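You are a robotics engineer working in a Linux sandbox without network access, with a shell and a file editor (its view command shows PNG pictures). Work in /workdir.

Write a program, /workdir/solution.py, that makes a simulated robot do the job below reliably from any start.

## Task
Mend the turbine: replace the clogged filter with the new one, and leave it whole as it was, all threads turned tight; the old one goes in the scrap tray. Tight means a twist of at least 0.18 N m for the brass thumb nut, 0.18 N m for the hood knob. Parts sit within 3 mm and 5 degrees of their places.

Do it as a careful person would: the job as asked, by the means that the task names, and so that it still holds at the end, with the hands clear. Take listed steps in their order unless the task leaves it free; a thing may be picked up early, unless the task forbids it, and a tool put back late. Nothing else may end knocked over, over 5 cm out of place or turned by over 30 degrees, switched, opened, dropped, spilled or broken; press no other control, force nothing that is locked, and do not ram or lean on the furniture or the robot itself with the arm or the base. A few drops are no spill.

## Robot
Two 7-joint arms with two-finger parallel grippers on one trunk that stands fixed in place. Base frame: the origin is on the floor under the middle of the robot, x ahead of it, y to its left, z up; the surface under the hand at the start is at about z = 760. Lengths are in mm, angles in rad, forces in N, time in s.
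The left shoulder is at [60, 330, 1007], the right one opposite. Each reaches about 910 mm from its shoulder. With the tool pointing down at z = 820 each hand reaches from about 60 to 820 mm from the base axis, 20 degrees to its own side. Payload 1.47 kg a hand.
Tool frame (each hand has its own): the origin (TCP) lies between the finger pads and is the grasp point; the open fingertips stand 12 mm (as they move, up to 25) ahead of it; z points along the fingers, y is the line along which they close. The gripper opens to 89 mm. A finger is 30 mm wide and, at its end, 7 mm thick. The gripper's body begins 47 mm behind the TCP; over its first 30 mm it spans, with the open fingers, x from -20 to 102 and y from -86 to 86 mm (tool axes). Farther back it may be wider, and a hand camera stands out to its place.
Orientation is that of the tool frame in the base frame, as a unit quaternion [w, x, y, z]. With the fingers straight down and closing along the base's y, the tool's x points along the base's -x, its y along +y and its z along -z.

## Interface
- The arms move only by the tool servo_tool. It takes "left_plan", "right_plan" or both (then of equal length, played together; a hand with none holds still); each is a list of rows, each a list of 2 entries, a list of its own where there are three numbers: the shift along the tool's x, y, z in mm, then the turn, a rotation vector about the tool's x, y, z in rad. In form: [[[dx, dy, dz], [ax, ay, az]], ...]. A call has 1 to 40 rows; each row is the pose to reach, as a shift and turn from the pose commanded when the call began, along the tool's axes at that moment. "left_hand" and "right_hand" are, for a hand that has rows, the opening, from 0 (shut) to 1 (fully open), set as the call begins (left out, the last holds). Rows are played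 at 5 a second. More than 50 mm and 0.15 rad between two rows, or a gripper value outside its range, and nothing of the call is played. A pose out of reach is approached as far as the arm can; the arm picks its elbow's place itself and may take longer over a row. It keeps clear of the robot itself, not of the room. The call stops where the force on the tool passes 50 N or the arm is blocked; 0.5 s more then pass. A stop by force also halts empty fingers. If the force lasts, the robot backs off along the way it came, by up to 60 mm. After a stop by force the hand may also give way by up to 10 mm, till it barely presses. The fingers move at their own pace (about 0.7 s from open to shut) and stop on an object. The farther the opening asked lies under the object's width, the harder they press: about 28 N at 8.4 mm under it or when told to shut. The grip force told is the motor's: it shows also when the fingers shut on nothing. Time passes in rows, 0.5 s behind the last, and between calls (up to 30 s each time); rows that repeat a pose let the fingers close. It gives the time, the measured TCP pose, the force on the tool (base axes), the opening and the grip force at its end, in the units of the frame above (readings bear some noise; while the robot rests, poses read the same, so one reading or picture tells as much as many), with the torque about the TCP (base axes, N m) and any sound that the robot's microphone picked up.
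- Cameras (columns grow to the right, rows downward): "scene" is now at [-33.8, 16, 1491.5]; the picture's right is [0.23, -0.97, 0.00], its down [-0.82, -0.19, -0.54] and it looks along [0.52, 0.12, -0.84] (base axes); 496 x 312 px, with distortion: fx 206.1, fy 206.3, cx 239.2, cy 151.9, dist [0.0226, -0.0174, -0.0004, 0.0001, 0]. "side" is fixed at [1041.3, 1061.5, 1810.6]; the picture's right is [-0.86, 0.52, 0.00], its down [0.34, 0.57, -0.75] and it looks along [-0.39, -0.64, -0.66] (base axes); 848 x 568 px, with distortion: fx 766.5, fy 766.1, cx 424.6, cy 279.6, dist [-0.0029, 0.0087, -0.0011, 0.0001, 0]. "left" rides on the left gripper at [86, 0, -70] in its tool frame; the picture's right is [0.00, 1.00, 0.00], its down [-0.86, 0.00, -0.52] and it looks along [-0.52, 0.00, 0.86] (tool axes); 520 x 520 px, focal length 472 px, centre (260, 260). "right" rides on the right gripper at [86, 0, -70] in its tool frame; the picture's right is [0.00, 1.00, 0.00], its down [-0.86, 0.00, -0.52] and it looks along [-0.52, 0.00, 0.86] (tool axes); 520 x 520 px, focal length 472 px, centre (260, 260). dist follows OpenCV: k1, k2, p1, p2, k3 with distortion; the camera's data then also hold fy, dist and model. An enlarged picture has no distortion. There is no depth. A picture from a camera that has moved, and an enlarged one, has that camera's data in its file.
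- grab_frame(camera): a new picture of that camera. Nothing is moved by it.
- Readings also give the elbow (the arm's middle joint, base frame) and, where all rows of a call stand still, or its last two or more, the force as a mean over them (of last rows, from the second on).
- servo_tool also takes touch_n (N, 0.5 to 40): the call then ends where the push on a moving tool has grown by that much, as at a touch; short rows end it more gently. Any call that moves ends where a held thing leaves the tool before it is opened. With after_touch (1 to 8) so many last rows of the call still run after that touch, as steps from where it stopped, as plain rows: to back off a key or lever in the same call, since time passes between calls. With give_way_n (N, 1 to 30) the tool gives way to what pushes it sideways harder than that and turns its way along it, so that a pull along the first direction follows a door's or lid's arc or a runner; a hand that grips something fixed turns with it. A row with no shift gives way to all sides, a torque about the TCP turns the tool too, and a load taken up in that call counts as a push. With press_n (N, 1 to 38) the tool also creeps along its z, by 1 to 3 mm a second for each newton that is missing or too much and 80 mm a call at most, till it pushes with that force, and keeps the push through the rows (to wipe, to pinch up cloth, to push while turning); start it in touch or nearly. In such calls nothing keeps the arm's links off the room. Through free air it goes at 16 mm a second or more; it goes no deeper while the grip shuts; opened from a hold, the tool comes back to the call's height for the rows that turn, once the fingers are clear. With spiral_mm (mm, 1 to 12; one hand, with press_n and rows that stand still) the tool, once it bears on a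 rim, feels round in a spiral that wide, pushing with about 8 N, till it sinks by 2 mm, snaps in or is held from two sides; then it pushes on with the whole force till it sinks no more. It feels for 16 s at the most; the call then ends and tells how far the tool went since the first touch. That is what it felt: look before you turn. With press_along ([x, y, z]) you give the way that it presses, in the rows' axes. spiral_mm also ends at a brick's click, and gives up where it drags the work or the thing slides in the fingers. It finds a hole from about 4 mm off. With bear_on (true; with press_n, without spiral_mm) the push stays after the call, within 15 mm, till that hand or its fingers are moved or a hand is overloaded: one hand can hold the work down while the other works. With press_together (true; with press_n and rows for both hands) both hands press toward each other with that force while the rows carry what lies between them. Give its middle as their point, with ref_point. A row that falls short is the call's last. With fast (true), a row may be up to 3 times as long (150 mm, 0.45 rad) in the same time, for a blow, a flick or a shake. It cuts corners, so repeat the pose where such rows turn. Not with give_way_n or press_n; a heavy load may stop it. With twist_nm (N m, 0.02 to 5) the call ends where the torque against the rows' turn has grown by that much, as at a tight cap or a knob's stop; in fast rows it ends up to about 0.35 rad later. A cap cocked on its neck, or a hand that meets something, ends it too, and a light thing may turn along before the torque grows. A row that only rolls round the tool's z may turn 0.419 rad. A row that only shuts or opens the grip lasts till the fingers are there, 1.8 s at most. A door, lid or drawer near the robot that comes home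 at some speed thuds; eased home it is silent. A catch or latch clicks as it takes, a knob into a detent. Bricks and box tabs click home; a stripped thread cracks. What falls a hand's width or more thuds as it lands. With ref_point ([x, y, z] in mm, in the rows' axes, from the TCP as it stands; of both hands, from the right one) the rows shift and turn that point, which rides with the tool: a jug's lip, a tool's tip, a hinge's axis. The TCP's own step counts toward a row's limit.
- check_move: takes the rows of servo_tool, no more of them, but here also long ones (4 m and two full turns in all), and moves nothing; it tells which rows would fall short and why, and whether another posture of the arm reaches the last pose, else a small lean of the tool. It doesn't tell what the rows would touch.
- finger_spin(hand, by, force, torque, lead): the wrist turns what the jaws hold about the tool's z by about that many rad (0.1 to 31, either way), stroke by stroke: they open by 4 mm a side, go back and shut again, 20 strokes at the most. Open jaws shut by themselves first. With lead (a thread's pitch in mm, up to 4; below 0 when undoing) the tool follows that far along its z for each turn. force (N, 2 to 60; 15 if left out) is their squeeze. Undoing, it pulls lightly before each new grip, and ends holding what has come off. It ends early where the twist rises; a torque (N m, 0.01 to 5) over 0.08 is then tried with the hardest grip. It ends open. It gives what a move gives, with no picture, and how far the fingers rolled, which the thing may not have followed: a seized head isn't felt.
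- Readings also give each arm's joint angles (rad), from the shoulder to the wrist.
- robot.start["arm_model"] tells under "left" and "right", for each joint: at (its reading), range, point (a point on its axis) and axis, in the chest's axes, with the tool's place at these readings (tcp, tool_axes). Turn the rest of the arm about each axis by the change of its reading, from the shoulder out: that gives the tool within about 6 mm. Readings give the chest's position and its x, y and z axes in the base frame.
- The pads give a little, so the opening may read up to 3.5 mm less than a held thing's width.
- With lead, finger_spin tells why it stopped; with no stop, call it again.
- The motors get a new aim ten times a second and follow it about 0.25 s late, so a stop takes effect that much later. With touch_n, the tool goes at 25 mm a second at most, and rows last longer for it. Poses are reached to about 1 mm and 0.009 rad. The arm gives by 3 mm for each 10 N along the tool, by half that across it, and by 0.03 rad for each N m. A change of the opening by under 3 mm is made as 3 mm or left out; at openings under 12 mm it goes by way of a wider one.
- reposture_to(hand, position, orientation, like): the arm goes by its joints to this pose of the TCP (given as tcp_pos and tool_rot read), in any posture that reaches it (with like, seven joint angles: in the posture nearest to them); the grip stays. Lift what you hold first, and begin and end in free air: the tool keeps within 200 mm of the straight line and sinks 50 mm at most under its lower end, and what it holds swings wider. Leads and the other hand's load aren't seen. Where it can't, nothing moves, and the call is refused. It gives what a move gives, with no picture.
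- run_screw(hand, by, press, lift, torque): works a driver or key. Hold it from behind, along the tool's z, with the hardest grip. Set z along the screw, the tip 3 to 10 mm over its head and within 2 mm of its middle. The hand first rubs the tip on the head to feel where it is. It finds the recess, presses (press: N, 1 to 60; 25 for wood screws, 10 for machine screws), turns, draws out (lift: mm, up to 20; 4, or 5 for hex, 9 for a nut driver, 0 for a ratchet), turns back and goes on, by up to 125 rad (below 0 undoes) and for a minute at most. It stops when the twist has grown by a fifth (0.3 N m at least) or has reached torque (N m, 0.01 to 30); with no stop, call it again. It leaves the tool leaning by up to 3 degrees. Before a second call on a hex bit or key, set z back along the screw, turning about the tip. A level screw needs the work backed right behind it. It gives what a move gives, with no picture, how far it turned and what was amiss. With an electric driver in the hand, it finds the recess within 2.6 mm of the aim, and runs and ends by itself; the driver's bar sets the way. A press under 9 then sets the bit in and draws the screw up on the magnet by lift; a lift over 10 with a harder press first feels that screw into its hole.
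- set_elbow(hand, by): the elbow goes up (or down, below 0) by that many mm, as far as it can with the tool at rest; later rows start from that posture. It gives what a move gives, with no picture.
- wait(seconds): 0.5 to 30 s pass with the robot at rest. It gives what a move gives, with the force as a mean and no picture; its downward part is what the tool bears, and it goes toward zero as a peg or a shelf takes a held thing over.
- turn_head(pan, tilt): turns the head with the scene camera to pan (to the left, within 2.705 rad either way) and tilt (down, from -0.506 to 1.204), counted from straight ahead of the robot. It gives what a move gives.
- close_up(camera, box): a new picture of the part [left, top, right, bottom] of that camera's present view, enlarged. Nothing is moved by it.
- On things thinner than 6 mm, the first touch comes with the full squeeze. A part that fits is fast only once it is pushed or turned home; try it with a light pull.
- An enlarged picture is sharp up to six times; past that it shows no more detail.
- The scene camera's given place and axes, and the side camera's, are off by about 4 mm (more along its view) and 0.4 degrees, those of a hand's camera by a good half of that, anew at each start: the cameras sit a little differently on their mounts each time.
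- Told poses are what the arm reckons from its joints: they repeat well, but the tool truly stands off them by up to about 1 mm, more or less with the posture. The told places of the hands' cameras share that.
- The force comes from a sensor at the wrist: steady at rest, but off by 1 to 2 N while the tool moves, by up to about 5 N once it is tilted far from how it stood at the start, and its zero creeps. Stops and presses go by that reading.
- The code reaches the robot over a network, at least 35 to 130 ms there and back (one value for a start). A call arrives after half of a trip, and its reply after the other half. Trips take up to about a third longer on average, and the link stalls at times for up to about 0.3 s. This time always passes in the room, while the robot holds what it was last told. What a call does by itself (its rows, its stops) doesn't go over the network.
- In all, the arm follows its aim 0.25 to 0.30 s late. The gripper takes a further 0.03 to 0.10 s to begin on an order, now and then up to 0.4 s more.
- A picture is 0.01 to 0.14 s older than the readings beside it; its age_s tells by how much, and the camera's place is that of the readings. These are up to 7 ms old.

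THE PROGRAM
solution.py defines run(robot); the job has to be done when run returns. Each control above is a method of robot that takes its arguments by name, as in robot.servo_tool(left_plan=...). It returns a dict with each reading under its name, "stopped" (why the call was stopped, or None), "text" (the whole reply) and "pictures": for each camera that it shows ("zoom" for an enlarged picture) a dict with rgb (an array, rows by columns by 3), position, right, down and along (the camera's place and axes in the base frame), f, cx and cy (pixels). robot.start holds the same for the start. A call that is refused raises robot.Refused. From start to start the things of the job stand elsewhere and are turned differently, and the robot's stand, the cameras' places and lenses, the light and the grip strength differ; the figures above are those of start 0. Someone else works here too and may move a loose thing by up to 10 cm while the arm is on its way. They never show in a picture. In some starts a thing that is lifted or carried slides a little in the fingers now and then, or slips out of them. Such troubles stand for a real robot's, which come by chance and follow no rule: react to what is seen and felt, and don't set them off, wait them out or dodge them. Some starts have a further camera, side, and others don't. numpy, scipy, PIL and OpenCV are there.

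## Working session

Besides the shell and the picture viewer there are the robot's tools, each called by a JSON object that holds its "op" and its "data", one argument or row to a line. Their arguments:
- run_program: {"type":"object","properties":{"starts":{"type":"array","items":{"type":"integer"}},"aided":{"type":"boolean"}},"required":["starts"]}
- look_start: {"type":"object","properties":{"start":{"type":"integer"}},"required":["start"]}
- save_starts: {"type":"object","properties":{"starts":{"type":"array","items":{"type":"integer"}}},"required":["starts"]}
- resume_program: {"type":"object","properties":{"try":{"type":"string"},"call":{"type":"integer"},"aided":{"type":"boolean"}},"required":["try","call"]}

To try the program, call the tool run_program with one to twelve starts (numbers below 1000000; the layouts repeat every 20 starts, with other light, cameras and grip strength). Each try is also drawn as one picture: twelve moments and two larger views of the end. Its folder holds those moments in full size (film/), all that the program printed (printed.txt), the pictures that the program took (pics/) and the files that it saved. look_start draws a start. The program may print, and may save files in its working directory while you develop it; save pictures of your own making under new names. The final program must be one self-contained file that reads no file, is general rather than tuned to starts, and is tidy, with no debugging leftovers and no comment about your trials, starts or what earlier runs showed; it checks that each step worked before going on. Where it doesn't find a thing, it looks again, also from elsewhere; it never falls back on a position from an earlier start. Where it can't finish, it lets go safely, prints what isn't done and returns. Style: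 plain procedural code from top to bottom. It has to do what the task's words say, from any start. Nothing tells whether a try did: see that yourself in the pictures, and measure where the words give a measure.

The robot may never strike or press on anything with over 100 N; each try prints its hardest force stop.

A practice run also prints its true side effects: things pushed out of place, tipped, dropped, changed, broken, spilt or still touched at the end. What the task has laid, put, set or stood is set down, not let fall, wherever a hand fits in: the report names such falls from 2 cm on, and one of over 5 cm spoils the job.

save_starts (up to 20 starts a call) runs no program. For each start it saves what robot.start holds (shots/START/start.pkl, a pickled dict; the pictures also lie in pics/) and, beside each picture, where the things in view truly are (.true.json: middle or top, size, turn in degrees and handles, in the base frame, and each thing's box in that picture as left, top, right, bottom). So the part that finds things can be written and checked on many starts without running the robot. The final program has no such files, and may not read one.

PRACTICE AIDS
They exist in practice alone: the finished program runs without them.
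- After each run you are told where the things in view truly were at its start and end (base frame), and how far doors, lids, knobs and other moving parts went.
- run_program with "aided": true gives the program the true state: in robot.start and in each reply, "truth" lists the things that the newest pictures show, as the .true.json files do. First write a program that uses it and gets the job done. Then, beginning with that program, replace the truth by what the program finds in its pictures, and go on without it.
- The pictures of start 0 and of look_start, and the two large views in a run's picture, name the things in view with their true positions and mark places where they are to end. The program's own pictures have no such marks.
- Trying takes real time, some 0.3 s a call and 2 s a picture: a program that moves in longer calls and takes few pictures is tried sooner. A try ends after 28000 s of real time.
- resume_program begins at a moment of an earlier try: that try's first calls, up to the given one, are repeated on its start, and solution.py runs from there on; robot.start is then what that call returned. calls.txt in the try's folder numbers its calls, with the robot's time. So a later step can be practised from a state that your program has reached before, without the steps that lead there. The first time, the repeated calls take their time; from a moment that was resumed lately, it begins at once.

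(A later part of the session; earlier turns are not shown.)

```bash
cd /workdir; ls; ls src dev old; cat dev/build.sh; wc -l src/*.py
```

```text
__pycache__
dev
g_scene.png
old
pics
runs
shots
solution.py
src
start0
v1.png
v2.png
dev:
base.py
build.sh
e1.py
e2.py
e3.py
ed.py
evheld.py
full.py
hoodfit.py
mont.py
p_topple.py
parksim.py
probe.py
prof.py
rec.py
refit.py
resume.py
routes.py
see.py
show.sh
summ.py
sup.py
t1.py
t2.py
t3.py
t3b.py
t4.py
tune.py
tune2.py
tune3.py
tune4.py
util.py
vis.py

old:
final_058.py
src_023
src_024
src_025
src_037
src_039
src_053
src_058

src:
a_head.py
b_see.py
c_arm.py
d_find.py
e_job.py
#!/bin/bash
cd /workdir; cat src/[a-e]_*.py > dev/full.py
if [ "$1" = final ]; then sed '/^#DEV-BEGIN/,/^#DEV-END/d; /#DEV$/d' dev/full.py > solution.py; else cp dev/full.py solution.py; fi
python3 -m py_compile solution.py && wc -l solution.py
  122 src/a_head.py
  309 src/b_see.py
  389 src/c_arm.py
  255 src/d_find.py
  378 src/e_job.py
 1453 total
```

```bash
cd /workdir; cat src/e_job.py
```

```text
# ---------------------------------------------------------------- handling parts

def close_on(name):
    set_fingers(0.0)
    if abs(reading('width') - S['width']) > 2.5:
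        raise Setback('the fingers did not close on the %s' % name)
    S['held'] = name


def let_go():
    """Open the fingers round the part and draw them off it."""
    S['held'] = None
    set_fingers(max(reading('width'), S['width']) + 14)
    feel_to(S['pose'][2] + 25, force=8.0, step=5.0)


def parking_spot(name):
    """A place on bare table, far from its edges and from other things, and within easy reach."""
    shape = PARTS[name]['shape']
    radius, may_tip = radius_of(shape), abs(S['grip'][1]) > 0.5
    spots, extent = S['map'][:, :2], S['map'][:, 2]
    reach = np.maximum(stretch(spots), stretch(spots, S['worker']))
    gaps = np.where((extent > radius + 12) & (surface(spots) == TABLE) & (reach < EASY_REACH), 60.0, 0.0)
    gaps *= 1 + may_tip * height_of(shape) / 120
    for other, place in S['loose'].items():
        gaps = np.minimum(gaps, np.linalg.norm(spots - place[:2], axis=1) - radius - radius_of(PARTS[other]['shape']))
    merit = np.minimum(extent, 85) + 1.5 * gaps - 0.08 * np.linalg.norm(spots - S['stud'], axis=1)
    ranking = np.argsort(0.3 * np.maximum(reach - 600, 0) - merit)
    for least_room in (15, 5):
        for best in ranking[gaps[ranking] > least_room][:300]:
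            if plan_release(np.r_[spots[best], TABLE])[1] > least_room:
                return np.r_[spots[best], TABLE]
    raise Setback('there is no free place for the %s' % name)


def set_down(spot):
    """Stand the held part on this spot, feeling for the surface."""
    name = S['held']
    pose = plan_release(spot)[0]
    carry(raised(pose, HOVER))
    gauge_held()
    pose = pose_for(spot, pose[3])
    if move(np.r_[pose[:2], S['pose'][2], pose[3:]]):
        feel_to(pose[2] - min(15, lowest(pose, BODY) - spot[2] - 3))
    if np.linalg.norm((S['pose'] - pose)[:3]) > 12:
        S['blocked'].append(pose)
        S['map'][np.linalg.norm(S['map'][:, :2] - spot[:2], axis=1) < 60, 2] = 0
        raise Setback('the %s did not come to stand' % name)
    note('set down', name, spot, 'dz', S['pose'][2] - pose[2], 'tilt', held_place(pose)[3]) #DEV
    S['loose'][name] = held_place(S['pose'])
    let_go()


def within_grasp(name):
    return search(name) and plan_grip(name, S['loose'][name])[1] > 1.5


def grasp(name):
    pose = plan_grip(name, S['loose'][name])[0]
    note('grip pose', name, pose, S['grip'], 'room', plan_grip(name, S['loose'][name])[1]) #DEV
    set_fingers(S['width'] + 14)
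    travel(raised(pose, 20))
    move(pose, step=3.0, touch_n=4.0)
    if np.linalg.norm((S['pose'] - pose)[:3]) > 4:
        S['blocked'].append(pose)
        raise Setback('the fingers did not get round the %s' % name)
    close_on(name)
    del S['loose'][name]
    move(raised(S['pose'], HOVER), step=10.0)


def pick_up(name):
    """Take a part that rests on the bench; one that the working hand cannot get at is first moved by the other."""
    if not within_grasp(name):
        change_hand('left' if S['worker'] == 'right' else 'right')
        if not within_grasp(name):
            S['vain searches'] += 1
            raise Setback('neither hand can find and reach the %s' % name)
        grasp(name)
        set_down(parking_spot(name))
        change_hand(S['worker'])
        if not within_grasp(name):
            raise Setback('the %s is still out of reach' % name)
    grasp(name)


def comes_up():
    """Pull lightly on the held part; True if it follows, else the pull is taken off again."""
    start, level = S['pose'], measured()[2]
    if move(raised(start, 10.0), step=1.0, settle=1, touch_n=5.0) and measured()[2] > level + 4:
        return True
    move(start)
    return False


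def unscrew(name):
    """Break the held part loose, run it up its thread, and end holding it free."""
    pitch = PARTS[name]['pitch']
    S['held'] = None
    spin(-3, pitch, 0.45)
    for _ in range(10):
        ended = spin(-31, pitch, 0.08)
        if 'come off' in ended:
            close_on(name)
        elif ended:
            # Where it catches, it is eased back and then turned on under a light pull.
            move(stud_pose(S['pose'][2]))
            close_on(name)
            move(turned(S['pose'], -1.1), twist_nm=0.15)
            move(raised(S['pose'], 1.5))
            move(turned(raised(S['pose'], 0.7), 2.6), twist_nm=0.45)
        if ended and comes_up():
            return
        S['held'] = None
    raise Setback('the %s does not come off its thread' % name)


def lift_off_stud(name):
    if feel_to(S['pose'][2] + STUD_TIP + 12 - held_foot(S['pose']), force=10.0, step=4.0):
        raise Setback('the %s does not lift off the stud' % name)
    S['stack'].remove(name)


def take_off(name, place):
    """Take the top part off the stud, righting it if it hangs askew and unscrewing it if it is on a thread."""
    part, seated = PARTS[name], is_seated(name, place)
    if seated:
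        place = seat_of(name)
    level, S['width'] = part['waist']
    depth, axis, (tilt, toward) = PADS + level - height_of(part['shape']) / 2, axis_of(place), place[3:]
    S['grip'] = (depth * UP, 0.0)
    turns = np.linspace(-2.6, 2.6, 27) if tilt else [-np.pi / 2 * ('pitch' in part)]
    poses = [turned(leaning(place[:3] + depth * axis, toward, tilt), heading(place) + turn - toward) for turn in turns]
    pose = poses[roomiest(name, poses, 0.0)[0]]
    set_fingers(S['width'] + 14)
    move(pose + np.r_[max(20.0, STUD_TIP + 35 - pose[2]) * axis, 0, 0, 0])
    move(pose, step=3.0, touch_n=4.0)
    if np.linalg.norm((S['pose'] - pose)[:3]) > 3.5:
        raise Setback('the fingers met something beside the %s' % name)
    close_on(name)
    if tilt:
        righted = leaning([*S['stud'], pose[2] + 8 + radius_of(part['shape']) * np.sin(tilt)], pose[3])
        move(raised(pose, 5.0), righted, step=2.0, touch_n=10.0)
    if 'pitch' in part and (seated or not comes_up()):
        unscrew(name)
    lift_off_stud(name)


def get_hold(name):
    """Take the part from the stud or from the bench, wherever it is."""
    if name in S['stack']:
        sight_stud()
        place = sight_on_stud(name)
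        if place is not None:
            notice_moves(name)
            return take_off(name, place)
        S['stack'].remove(name)
        S['loose'][name] = standing(PARTS[name]['shape'], np.r_[S['stud'], DECK])
    notice_moves(name)
    pick_up(name)


def put_on(name):
    """Lower the held part over the stud, down to its seat or to the start of its thread."""
    part = PARTS[name]
    bearing = heading(S['stud']) + 2.4 * ('pitch' in part)
    rest = np.r_[S['stud'], part['seat'] + part.get('thread', 0.0)]
    carry(raised(pose_for(rest, bearing), STUD_TIP + 16 - rest[2]))
    pic = hand_picture()
    case, support = fit_straight(pic, CASE_EDGES, [*S['stud'], S['case turn']], 30, 0.1)
    record('check', 'case', pic, case, support) #DEV
    if support < 0.22 or np.linalg.norm(case[:2] - S['stud']) > 8:
        raise Setback('the turbine is no longer where it stood')
    if not gauge_held():
        raise Setback('the %s sits askew in the fingers' % name)
    pose = pose_for(rest, bearing)
    if not move(raised(pose, STUD_TIP + 5 - rest[2]), step=4.0, settle=1):
        raise Setback('the arm fell short of the stud')
    S['stack'].append(name)
    for _ in range(3):
        touched = feel_to(pose[2] - 16)
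        note('touch', name, touched, 'dz', S['pose'][2] - pose[2], (measured() - pose)[:2]) #DEV
        if not touched:
            raise Setback('the %s met no seat' % name)
        if S['pose'][2] < pose[2] + 2.0:
            return
        move(S['pose'], press_n=8.0, spiral_mm=3.0)
        move(raised(S['pose'], 1.5))
    raise Setback('the %s does not go down the stud' % name)


def screw_tight(name):
    """Start the held part on its thread, and turn it until the twist is reached."""
    part, bearing = PARTS[name], S['pose'][3]
    spot = np.r_[S['stud'], part['seat']]
    offset = S['pose'] - pose_for(spot, bearing)
    move(*[pose_for(spot, bearing - turn) + offset for turn in np.linspace(0.12, 4.8, 40)], press_n=4.0, twist_nm=0.25)
    if comes_up():
        if part.get('even') and offset[2] < part['thread'] / 2:  # it slid past the thread, so it is upside down
            S['grip'] = (S['grip'][0], np.pi)
        raise Setback('the %s did not catch its thread' % name)
    S['held'] = None
    set_fingers(S['width'] + 12)
    hold, to_go = part['seat'] + part['waist'][0] + PADS, part['thread'] - part['pitch']
    for _ in range(5):
        move(stud_pose(hold + max(to_go, 0), np.pi / 2))
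        ended = spin(31, part['pitch'], TWIST)
        if ended:
            break
        to_go -= abs(S['reading']['fingers rolled']) * part['pitch'] / (2 * np.pi)
    if 'torque asked' not in ended:
        raise Setback('the %s does not get tight' % name)
    spin(1.0, part['pitch'], TWIST + 0.05)  # snug it up, as a stop in mid-stroke can come a little early
    note('tight', name, 'dz', S['pose'][2] - hold) #DEV


# ---------------------------------------------------------------- the job

def find(name):
    """Look the bench over, choose the hand, and sight the turbine with it."""
    for hand in SHOULDERS:
        park(hand)
    survey()
    S['worker'] = 'right' if stretch(S['stud'], 'right') < max(635, stretch(S['stud'], 'left')) else 'left'
    use_hand(S['worker'])
    if not calibrate():
        raise Setback('the hand camera did not see the %s well enough' % name)


def remove(name):
    """Take the part off and park it; if it slipped on the way and came to stand on the table, it stays there."""
    if name in S['loose'] and search(name):
        if S['loose'][name][3] == STANDING and surface(S['loose'][name][:2]) == TABLE:
            return
    get_hold(name)
    set_down(parking_spot(name))


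def hold_upright(name):
    """Take the part; one that lies askew in the fingers is first stood on the table and taken anew."""
    get_hold(name)
    for _ in range(5):
        if abs(S['grip'][1]) < 0.2:
            return
        set_down(parking_spot(name))
        pick_up(name)
    raise Setback('the %s does not come upright' % name)


def sight_tray():
    """Bring the held part over the tray, and renew the tray's place."""
    for go, height, turn in [(carry, 40, 0.0)] + [(travel, 110, turn) for turn in (0.0, 0.0, 2.1, -2.1, 0.0)]:
        go(raised(pose_for(np.r_[S['tray'][:2], TRAY_FLOOR], heading(S['tray']) + turn), height))
        pic = hand_picture()
        tray, support = fit_straight(pic, TRAY_EDGES, S['tray'], 120, 0.8)
        record('tray', 'tray', pic, tray, support) #DEV
        if support > 0.3:
            moved, S['tray'] = np.linalg.norm((tray - S['tray'])[:2]), tray
            if moved < 15:
                return
    raise Setback('the scrap tray was not seen')


def in_tray(name, pic):
    place, support = fit_resting(pic, name, S['tray'], 25)
    record('scrapped', name, pic, place, support) #DEV
    return place[3] == STANDING and support > 0.52


def scrap(name):
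    hold_upright(name)
    sight_tray()
    set_down(np.r_[S['tray'][:2], TRAY_FLOOR])
    if not in_tray(name, hand_picture()):
        raise Setback('the %s does not rest in the tray' % name)


def check(name):
    """See that the scrapped part is still in the tray; if not, put it back."""
    park(S['hand'])
    if not in_tray(name, head_picture(around(S['tray'], 90, TABLE, TABLE + 60))):
        scrap(name)


def install(name):
    if name not in S['stack'] and not S['sighted']:
        if not sight_stud():
            raise Setback('the tip of the stud was not seen')
    S['sighted'] = False
    hold_upright(name)
    put_on(name)
    if 'pitch' in PARTS[name]:
        screw_tight(name)
    let_go()
    S['sighted'] = sight_stud()
    if not is_seated(name, sight_on_stud(name)):
        raise Setback('the %s is not in its seat' % name)


def put_away(name):
    """Stand on the bench what is still held, unless it is fast on the stud, and take the open fingers clear."""
    if S['held'] and name in S['stack'] and comes_up():
        lift_off_stud(name)
    if S['held'] and name not in S['stack']:
        set_down(parking_spot(name))
    else:
        let_go()


def put_down_here(name):
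    """Lower what is still held until it meets something, and take the open fingers clear."""
    if S['held']:
        feel_to(S['pose'][2] + TABLE - 10 - held_foot(S['pose']))
        if name not in S['stack']:
            S['loose'][name] = held_place(S['pose'])
    let_go()


def worked(step, name):
    try:
        step(name)
    except (Setback, S['robot'].Refused) as trouble:
        print('Setback:', trouble)
        note('SETBACK', trouble) #DEV
        return False
    return True


def free_hand(name):
    for way in (put_away, put_away, put_down_here):
        if worked(way, name):
            break
    worked(change_hand, S['worker'])
    if name in S['loose'] and np.linalg.norm(S['loose'][name][:2] - S['stud']) < 15:  # it fell back on the stud
        del S['loose'][name]
        S['stack'].append(name)


def attempt(step, name):
    """Try a step up to six times, freeing the hand after each setback; True once it has worked."""
    S['vain searches'] = 0
    for _ in range(6):
        if worked(step, name):
            return True
        free_hand(name)
        if INJECT and S['vain searches']: break #DEV
        if S['vain searches'] == 2:
            break
    return False


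STEPS = [(find, 'turbine'), (remove, 'knob'), (remove, 'hood'), (remove, 'nut'), (remove, 'plate'),
         (scrap, 'old filter'), (install, 'new filter'), (install, 'plate'), (install, 'nut'), (install, 'hood'),
         (install, 'knob'), (check, 'old filter')]


def work(steps):
    for number, (step, name) in enumerate(steps):
        S['step'] = len(STEPS) - len(steps) + number #DEV
        if not attempt(step, name):
            print('Not done:', ', '.join('%s the %s' % (left.__name__, what) for left, what in steps[number:]))
            break
    else:
        print('Done.')
    attempt(park, S['hand'])


def run(robot):
    robot = Spy(robot) #DEV
    S.update(robot=robot, reading=robot.start, worker='right', held=None, width=0.0, sighted=False, mount=np.zeros(6),
             blocked=[], loose={}, stack=['old filter', 'plate', 'nut', 'hood', 'knob'])
    S['head shift'] = np.zeros(2)
    try: work(STEPS) #DEV
    finally: dump() #DEV
    return #DEV
    work(STEPS)
```

```bash
cd /workdir; cat src/a_head.py src/d_find.py
```

```text
"""Mend the spray turbine: swap its clogged filter for the new one.

One hand takes the stack apart (knob, hood, nut, plate, filter), parks the parts on bare table, stands the old
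filter in the scrap tray and builds the stack up again on the new filter. Things are found by fitting their
outlines to the edges in a picture. A part that slips or is moved is looked for, stood up and taken again.
Lengths are in mm, angles in rad, places in the base frame.
"""
from itertools import product

import cv2
import numpy as np
from scipy.ndimage import distance_transform_edt, label
from scipy.optimize import least_squares
from scipy.sparse import csr_matrix
from scipy.sparse.csgraph import dijkstra
from scipy.spatial import cKDTree
from scipy.spatial.transform import Rotation

UP = np.array([0.0, 0.0, 1.0])
TABLE, TRAY_FLOOR, DECK, STUD_TIP, RACK_TOP = 760.0, 764.0, 835.0, 942.0, 970.0
SHOULDERS = {'left': np.array([60.0, 330.0]), 'right': np.array([60.0, -330.0])}
CAMERA = np.array([86.0, 0.0, -70.0])  # this and the next two in the tool's axes
FINGERTIPS = np.array([(-15, 0, 25), (15, 0, 25)])
BODY = np.array([(-20, 0, -28), (-36, 0, -47), (-53, 0, -75), (103, 0, -47)])  # corners that come lowest in a lean
PADS = 19.0  # how far ahead of the TCP a part is gripped
FULL_OPENING = 89.0
HOVER = 18.0  # how high a part is carried over the table
LEANS = (-1.35, 0.75)  # how far the tool may lean, camera up and camera down
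EASY_REACH = 690.0  # how far from its shoulder a hand works upright over the table
PLAIN_POSTURE = [0.0, -0.2, 0.0, 1.7, 0.0, 1.6, 0.0]  # joint angles with the elbow up and the wrist untwisted
TWIST = 0.3  # N m, well over the 0.18 that counts as tight

# Turned shapes as corners (radius, level), from the underside round the outside to the top.
FILTER = [(16, 0), (27.55, 0), (27.85, 1.2), (27.85, 41.6), (27.85, 44.3), (27.55, 45), (16.4, 45), (16, 43.2)]
PLATE = [(4.5, 0), (27.75, 0), (27.75, 3), (11.9, 3), (11.9, 12.5), (11.4, 14), (4.5, 14)]
NUT = [(5.28, 0), (13.6, 0), (13.6, 12.8), (5.28, 12.8)]
HOOD = [(4.3, 80.5), (34.8, 80.5), (35.8, 0), (37.5, 0), (37.05, 84.15), (19.8, 84.15), (19.8, 96.65), (18.95, 99),
        (3.62, 99)]
KNOB = [(3.6, 0), (14.6, 0), (14.45, 13.9), (10.95, 17), (0, 17)]
STUD_END = [(0, -8), (3, -8), (3, -1), (2, 0), (0, 0)]
HOOD_AND_KNOB = HOOD[:-1] + [(radius, level + 99) for radius, level in KNOB[1:]]

# seat: level of the foot when fitted; waist: how high over its foot it is gripped, and its width there;
# tilts: the ways it can come to rest; even: it looks the same either way up; thread: the length of its thread.
STANDING, LYING, PROPPED, INVERTED = 0.0, np.pi / 2, 2.47, np.pi
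PARTS = {
    'old filter': dict(shape=FILTER, seat=839.0, waist=(39.5, 55.7), tilts=(STANDING, LYING), even=True),
    'new filter': dict(shape=FILTER, seat=839.0, waist=(39.5, 55.7), tilts=(STANDING, LYING), even=True, colour='grey'),
    'plate': dict(shape=PLATE, seat=884.0, waist=(10.0, 23.4), tilts=(STANDING, INVERTED), colour='grey'),
    'nut': dict(shape=NUT, seat=898.0, waist=(7.5, 27.5), tilts=(STANDING, LYING), even=True, colour='brass',
                pitch=1.25, thread=9.0),
    'hood': dict(shape=HOOD, seat=835.0, waist=(91.0, 39.6), tilts=(STANDING, LYING, INVERTED, PROPPED), colour='grey'),
    'knob': dict(shape=KNOB, seat=934.0, waist=(8.0, 29.3), tilts=(STANDING, LYING, INVERTED), colour='red',
                 pitch=1.0, thread=6.0),
}

# Straight edges of the other things, about their own middles.
CASE_EDGES = [(-59, -79, 834), (59, -79, 834), (59, 79, 834), (-59, 79, 834), (-59, -79, 834)]
TRAY_EDGES = [(-54, -49, 785), (54, -49, 785), (54, 49, 785), (-54, 49, 785), (-54, -49, 785)]
LEAFLET_EDGES = [(96, -210, 761), (-96, -210, 761), (52, -210, 1025), (52, 210, 1025), (-96, 210, 761),
                 (-96, -210, 761)]

S = {}  # what is known of the arm and of the bench


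class Setback(Exception):
    """A step did not work as it should."""
#DEV-BEGIN
import pickle, time, copy, sys
INJECT = 4; DEV = {}
LOG = open('log.txt', 'w'); REC = []; SNAP = {}
np.set_printoptions(suppress=True, precision=2, linewidth=250)
TRUE = {'old filter': 'clogged filter', 'new filter': 'new filter', 'plate': 'filter plate', 'nut': 'brass thumb nut', 'hood': 'filter hood', 'knob': 'hood knob', 'case': 'spray turbine'}
def note(*a):
    print('#%d %.0fs' % (S.get('calls', 0), S['reading']['clock']), *[round(float(x), 2) if isinstance(x, (float, np.floating)) else x for x in a], file=LOG, flush=True)
def truth(name):
    for t in S.get('truth', []):
        if t['name'] == TRUE.get(name) and 'centre' in t:
            return 'TRUE %s tilt %s z %s' % (t['centre'], t['tilt'], t['foot_top_z'])
    return ''
def record(tag, name, pic, result, support, **more):
    REC.append(dict(call=pic['call'], tag=tag, name=name, result=np.array(result), support=support, pose=measured(), mount=S['mount'] * (S['hand'] == S['worker']), truth=S.get('truth'), stud=np.array(S.get('stud', 0)), head=pic.get('head'), **more))
    pickle.dump(REC, open('records.pkl', 'wb'))
    note(tag, name, 'pic', pic['call'], np.array(result), 'support', support, truth(name))
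def dump():
    pickle.dump((SNAP, S.get('map')), open('snap.pkl', 'wb'))
class Spy:
    def __init__(self, robot): self.robot, self.start, self.Refused = robot, robot.start, robot.Refused
    def __getattr__(self, name):
        def call(**kw):
            SNAP[S.get('calls', 0)] = copy.deepcopy({k: v for k, v in S.items() if k not in ('robot', 'reading', 'map', 'head view', 'truth')})
            if INJECT and 'rng' not in DEV:
                DEV['rng'] = np.random.default_rng(int(self.start['pictures']['scene']['rgb'].sum()))
                DEV['steps'] = set(DEV['rng'].choice(np.arange(1, 11), INJECT, replace=False).tolist())
            if INJECT and name == 'servo_tool' and S['held'] and S.get('step') in DEV['steps'] and len(kw[S['hand'] + '_plan']) > 5:
                rng = DEV['rng']; key = S['hand'] + '_plan'; plan = kw[key]; callers = [sys._getframe(k).f_code.co_name for k in (2, 3)]
                mode = DEV.setdefault(S['step'], rng.random() < 0.65)
                at = S['pose'][:3] + np.array([p[0] for p in plan]) @ attitude(S['pose']).T
                rows = np.flatnonzero(np.linalg.norm(at[:, :2] - S['stud'], axis=1) < 22)
                if len(rows) and (mode and callers[0] == 'feel_to' and callers[1] in ('lift_off_stud', 'put_on') or not mode and callers[0] == 'follow'):
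                    if callers[1] == 'put_on': rows = rows[:max(2, len(rows) - 16)]
                    DEV['steps'].discard(S['step']); k = int(rng.choice(rows))
                    self.robot.servo_tool(**{key: plan[:k + 1]})
                    foot = held_foot(S['pose']) + at[k, 2] - S['pose'][2]
                    free = foot > STUD_TIP or S['held'].endswith('filter') and foot > 850 or S['held'] == 'hood' and foot > 865
                    a = rng.uniform(0, 6.3); off = rng.uniform(0, 5) * free * np.array([np.cos(a), np.sin(a), 0]); tilt = rng.normal(0, 0.025, 3) * free
                    self.robot.servo_tool(**{key: [[off.tolist(), tilt.tolist()]] * 2})
                    self.robot.servo_tool(**{key: [[[0, 0, 0], [0, 0, 0]]] * 3, S['hand'] + '_hand': min((S['width'] + 12) / 89, 1.0)})
                    r = dict(self.robot.servo_tool(**{key: [[[0, 0, 0], [0, 0, 0]]]}), stopped='the thing left the tool'); S['calls'] += 4
                    note('INJECTED', S['held'], callers, 'foot', foot, 'off', at[k, :2] - S['stud'], off)
                    return r
            r = getattr(self.robot, name)(**kw); S['calls'] = S.get('calls', 0) + 1
            if r.get('pictures'):
                S['truth'] = r.get('truth', [])
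                for p in r['pictures'].values(): p['call'] = S['calls']
            if name in ('servo_tool', 'finger_spin', 'wait') and 'hand' in S:
                h = S['hand']
                extra = {k: v for k, v in r.items() if not k.startswith(('left', 'right', 'chest', 'head', 'text', 'pictures', 'truth', 'clock', 'stopped', 'arm_model'))}
                print('   #%d %.0fs' % (S['calls'], r['clock']), name[:5], {k: v for k, v in kw.items() if not k.endswith(('plan', 'hand'))} or '', r[h + '_tcp_pos'], 'j', ' '.join('%.1f' % a for a in r[h + '_joint angles']), 'F', r[h + '_ft_force'], 'Tz', r[h + '_wrist_torque'][2], 'w', r[h + '_width'], (r['stopped'] or '')[:120], extra or '', file=LOG, flush=True)
            return r
        return call
#DEV-END


# ---------------------------------------------------------------- finding things

def park(hand):
    """Take the hand up and aside, out of the head camera's view."""
    use_hand(hand)
    aside = np.array([270.0, 520.0 if hand == 'left' else -520.0, 1200.0])
    up = raised(S['pose'], max(1060.0 - S['pose'][2], 0.0))
    while spare_reach(up) < 10 and up[2] > S['pose'][2]:
        up[2] -= 5
    move(up, leaning(aside, heading(aside)))


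def change_hand(hand):
    if hand != S['hand']:
        park(S['hand'])
        use_hand(hand)


def map_bare_table():
    """Map the even surface round the tray and on to the leaflet: for each cell, how far it extends all round."""
    cells = grid([S['tray'][0], S['tray'][1] - 50, TABLE], (260, 520, 0), 4.0).reshape(131, -1, 3)
    pic = head_picture(cells.reshape(-1, 3))
    colour = sample(log_colour(pic), project(pic, cells))
    near_tray = abs(np.linalg.norm(cells[..., :2] - S['tray'][:2], axis=2) - 95) < 10
    colour -= np.median(colour[near_tray], 0)
    brightness = colour.mean(2)
    slope = cv2.morphologyEx(brightness, cv2.MORPH_GRADIENT, np.ones((3, 3)))
    even = (np.linalg.norm(colour - brightness[..., None], axis=2) < 0.07) & (abs(brightness) < 0.35) & (slope < 0.12)
    regions = label(cv2.morphologyEx(cv2.medianBlur(even.astype(np.uint8), 3), cv2.MORPH_OPEN, np.ones((3, 3))))[0]
    table = regions == np.bincount(regions[near_tray & (regions > 0)], minlength=2)[1:].argmax() + 1
    x, y, inner = cells[..., 0], cells[..., 1], distance_transform_edt(table) > 3
    if not inner.any():
        raise Setback('no bare table was seen')
    S['edge'] = x[inner].min() - 12
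    table |= (regions > 0) & (x >= S['edge']) & (x < S['stud'][0]) & (y > S['tray'][1]) & (y < S['leaflet'][1] - 210)
    extent = 4 * distance_transform_edt(np.pad(table[1:-1, 1:-1], 1))
    S['map'] = np.dstack([x, y, extent])[::3, ::3].reshape(-1, 3)


def survey():
    """Find the turbine, the tray, the leaflet stand and the new filter with the head camera."""
    for pan, tilt in ((0.1, 0.9), (-0.3, 0.8), (0.5, 0.8), (0.1, 0.6), (0.1, 1.1)):
        turn_head(pan, tilt)
        pic = head_picture(around((500, 0), 600, TABLE))
        case, tray = coloured_patch(pic, 'blue', 820, 150), coloured_patch(pic, 'red', 772, 100)
        pic = head_picture(around(case, 130, TABLE, 950))
        stack, stack_support = fit_upright(pic, HOOD_AND_KNOB, np.r_[case, DECK], 50)
        S['stud'] = stack[:2]
        S['case turn'] = fit_straight(pic, CASE_EDGES, [*S['stud'], 0], 5, 1.6)[0][2]
        S['racks'] = S['stud'][0] + 145
        pic = head_picture(around(tray, 110, TABLE))
        S['tray'], tray_support = fit_straight(pic, TRAY_EDGES, [*tray, 0], 12, 0.8)
        beside = S['stud'] + [0, 390]
        pic = head_picture(around(beside, 300, TABLE, 1030))
        S['leaflet'], leaflet_support = fit_straight(pic, LEAFLET_EDGES, [*beside, 0], 150, 0.4)
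        pic = head_picture(around(S['stud'], 270, TABLE, 800))
        spare, filter_support = fit_upright(pic, FILTER, np.r_[S['stud'], TABLE], 300)
        S['loose']['new filter'] = standing(FILTER, spare)
        note('survey', S['stud'], stack_support, S['case turn'], 'tray', S['tray'], tray_support, 'leaflet', S['leaflet'], leaflet_support, 'filter', spare, filter_support) #DEV
        if min(stack_support, tray_support, leaflet_support, filter_support) > 0.35:
            return map_bare_table()
    raise Setback('the turbine, the tray, the leaflet and the new filter were not all seen')


def calibrate():
    """Work out how the hand camera truly sits from views of the knob; False if too few of them showed it."""
    seen_by_head = S['stud']
    sight_stud()
    seat, sights = PARTS['knob']['seat'], []
    for aside, ahead, z, turn in ((0, 0, 1045, -2.1), (0, 0, 990, -2.1), (0, 0, 990, 0), (45, 0, 1020, 0),
                                  (-45, 0, 1020, 0), (0, -40, 1000, 0), (0, 0, 1045, 0), (0, 0, 1045, 2.1),
                                  (0, 0, 990, 2.1)):
        pose = stud_pose(z, turn)
        pose[:3] += attitude(pose) @ [ahead, aside, 0]
        if spare_reach(pose) < 5:
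            continue
        travel(pose)
        pic = hand_picture(around(S['stud'], 27, seat - 2, seat + 19))
        foot, support = fit_floating(pic, KNOB, np.r_[S['stud'], seat], 10)
        record('calib', 'knob', pic, foot, support) #DEV
        if support > 0.4:
            sights.append((pic, (foot + 14 * UP - pic['position']) @ camera_axes(pic)))
    if len(sights) < 5:
        return False

    def misses(guess):
        errors = []
        for pic, seen in sights:
            view = with_mount(pic, guess[:6])
            due = ([*guess[6:], seat + 14] - view['position']) @ camera_axes(view)
            errors += [*(due[:2] - seen[:2] * due[2] / seen[2]) / 0.15, (due[2] - seen[2]) / (0.004 * seen[2])]
        return np.r_[errors, guess[:3] / 3, guess[3:6] / 0.005]

    result = least_squares(misses, np.r_[np.zeros(6), S['stud']], loss='soft_l1', x_scale='jac')
    S['mount'], S['stud'] = result.x[:6], result.x[6:]
    note('mount', S['mount'][:3], S['mount'][3:] * 1000, 'stud', S['stud'], 'res', result.fun[:-6]) #DEV
    shift = S['stud'] - seen_by_head
    if np.linalg.norm(shift) < 25:
        S['head shift'] = shift
        for place in (S['tray'], S['leaflet'], S['map'], S['loose']['new filter']):
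            place[..., :2] += shift
    return True


def sight_stud():
    """Renew the turbine's place by its case, then by the stud's tip or the knob on it; True if that was seen."""
    set_fingers(FULL_OPENING)
    for turn in (0.0, -1.2, 1.2, 0.0):
        travel(stud_pose(1045.0, turn))
        pic = hand_picture()
        case, support = fit_straight(pic, CASE_EDGES, [*S['stud'], S['case turn']], 120, 0.7)
        record('case', 'case', pic, case, support) #DEV
        if support < 0.3:
            continue
        moved = np.linalg.norm(case[:2] - S['stud'])
        S['stud'], S['case turn'] = case[:2], case[2]
        if moved > 25:
            continue
        travel(stud_pose(995.0, turn))
        pic = hand_picture(around(case, 24, 925, 958))
        if 'knob' in S['stack']:
            place, support = fit_floating(pic, KNOB, np.r_[S['stud'], PARTS['knob']['seat'] + 2], 10)
        else:
            place, support = fit_upright(pic, STUD_END, np.r_[S['stud'], STUD_TIP], 4)
        record('tip', 'knob' if 'knob' in S['stack'] else 'tip', pic, place, support) #DEV
        if support > 0.32:
            S['stud'] = place[:2]
            return True
    return False


def sight_on_stud(name):
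    """The place of a part that is on the stud, at whatever height and even askew; None if it is not there."""
    shape, seat = PARTS[name]['shape'], PARTS[name]['seat']
    radius, height, play = radius_of(shape), height_of(shape), max(shape[-1][0] - 4, 1.5)
    rise = min((STUD_TIP - seat) / 2, 12.0 if radius > 20 else 24.0)
    for turn in (0.0, 1.2, -1.2):
        travel(stud_pose(995.0, turn))
        pic = hand_picture(around(S['stud'], radius + play + 4, seat, seat + 2 * rise + height))
        foot, support = fit_upright(pic, shape, np.r_[S['stud'], seat + rise], max(play, 2.0), rise + 3)
        record('top', name, pic, foot, support) #DEV
        if support > 0.36:
            return standing(shape, foot)
        pic = hand_picture(around(S['stud'], 1.8 * radius, seat, seat + 2 * rise + height))
        place, support = fit_askew(pic, shape, np.r_[S['stud'], seat + rise + height], 0.85 * radius, rise + 3)
        record('askew', name, pic, place, support) #DEV
        if support > 0.45:
            return place
    return None


def is_seated(name, place):
    return place is not None and np.linalg.norm((place - seat_of(name)) * [1, 1, 1, 40, 0]) < 3.5


def viewpoints(name, spot, distance, beyond=0.0):
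    """Poses all round that point at the spot, or this far beyond it; those with the freest view come first."""
    spot = np.r_[spot[:2], surface(spot[:2])]
    points, rays = obstacles(), obstacles(skip=name) - spot
    rays /= np.linalg.norm(rays, axis=1, keepdims=True) + 1e-6
    views = []
    for turn in (0.0, 1.2, -1.2, 2.4, -2.4):
        bearing = heading(spot) + turn
        wanted = facing(spot + beyond * along(bearing), bearing, distance)
        pose = cleared(wanted, points)
        sight = pose[:3] + attitude(pose) @ CAMERA - spot
        free_angle = np.arccos(min((rays @ sight).max() / np.linalg.norm(sight), 1.0))
        views.append((100 * min(free_angle, 0.4) - 0.1 * np.linalg.norm(pose - wanted) - 2 * abs(turn), pose))
    return [pose for _, pose in sorted(views, key=lambda view: -view[0])]


def notice_moves(skip, pic=None):
    """Renew the other parts' places, from this picture or from the head, as one may have been put in the way."""
    for name, place in S['loose'].items():
        if name != skip:
            view = pic or head_picture(around(place, 150, TABLE, TABLE + 100))
            found, support = fit_resting(view, name, place, 105, only_standing=True)
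            record('other' if pic else 'watch', name, view, found, support, near=place) #DEV
            if support > 0.45 and np.linalg.norm(found[:2] - place[:2]) > 12:
                note('NOTICED', name, place, found) #DEV
                S['loose'][name] = found


def look_down(name, spot, view):
    """Look for the part round this spot with the hand camera, in the part of its picture beyond the fingers."""
    set_fingers(FULL_OPENING)
    travel(viewpoints(name, spot, 240, 55)[view])
    pic = hand_picture()
    place, support = fit_resting(dict(pic, rgb=pic['rgb'][:370]), name, spot, 135)
    record('far', name, pic, place, support, near=spot) #DEV
    notice_moves(name, pic)
    return place, support


def scan_bench(name, spots):
    """The places along the bench where the head camera best sees the part."""
    park(S['hand'])
    sightings = []
    for spot in spots:
        pic = head_picture(around(spot, 190, TABLE, TABLE + 100))
        sightings.append(fit_resting(pic, name, spot, 150))
        record('scan', name, pic, *sightings[-1]) #DEV
    return [place for place, support in sorted(sightings, key=lambda sighting: -sighting[1])[:2] if support > 0.2]


def hover_over(name, place):
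    """Look closely at a place, from other sides too if the part seems half hidden; True if the part is there."""
    size = size_of(PARTS[name]['shape'])
    for view in range(4):
        S['loose'][name] = place
        travel(viewpoints(name, place, 2 * size + 35)[view])
        pic = hand_picture(around(place, size + 10, surface(place[:2]), place[2] + size / 2))
        place, support = fit_resting(pic, name, place, 14)
        record('near', name, pic, place, support) #DEV
        if support > 0.43 and np.linalg.norm((place - S['loose'][name])[:3]) < 8:
            S['loose'][name] = place
            return True
        if support < 0.27:
            break
    return False


def search(name):
    """Look for a loose part, first round its last known place, then along the bench; True once it is found."""
    last = S['loose'][name]
    bench = [S['stud'] + [-10, aside] for aside in (0, -240, 240, -480, -720)]
    for stage in ('near', 'scan', 'sweep'):
        if INJECT and stage == 'sweep': break #DEV
        if stage == 'near':
            looks = [(last, view) for view in (0, 1, 2, 3, 4)]
        else:
            looks = product(scan_bench(name, bench) if stage == 'scan' else bench, (0, 2))
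        for spot, view in looks:
            if stretch(spot[:2]) < EASY_REACH + 150:
                place, support = look_down(name, spot, view)
                if support > (0.3 if stage == 'sweep' else 0.18) and hover_over(name, place):
                    return True
                S['loose'][name] = last
    return False


def gauge_held():
    """See how the held part sits in the fingers; False if it is not nearly upright in them."""
    name, pose = S['held'], measured()
    if abs(S['grip'][1]) > 0.5:
        return False
    shape = PARTS[name]['shape']
    x, y, z = held_place(pose)[:3]
    pic = hand_picture(around((x, y), radius_of(shape) + 8, z - height_of(shape) / 2 - 6, z + height_of(shape) / 2 + 3))
    grip, support = fit_held(pic, pose, name)
    if support > 0.3:
        S['grip'] = grip
    return support > 0.3 and abs(grip[1]) < 0.2
```

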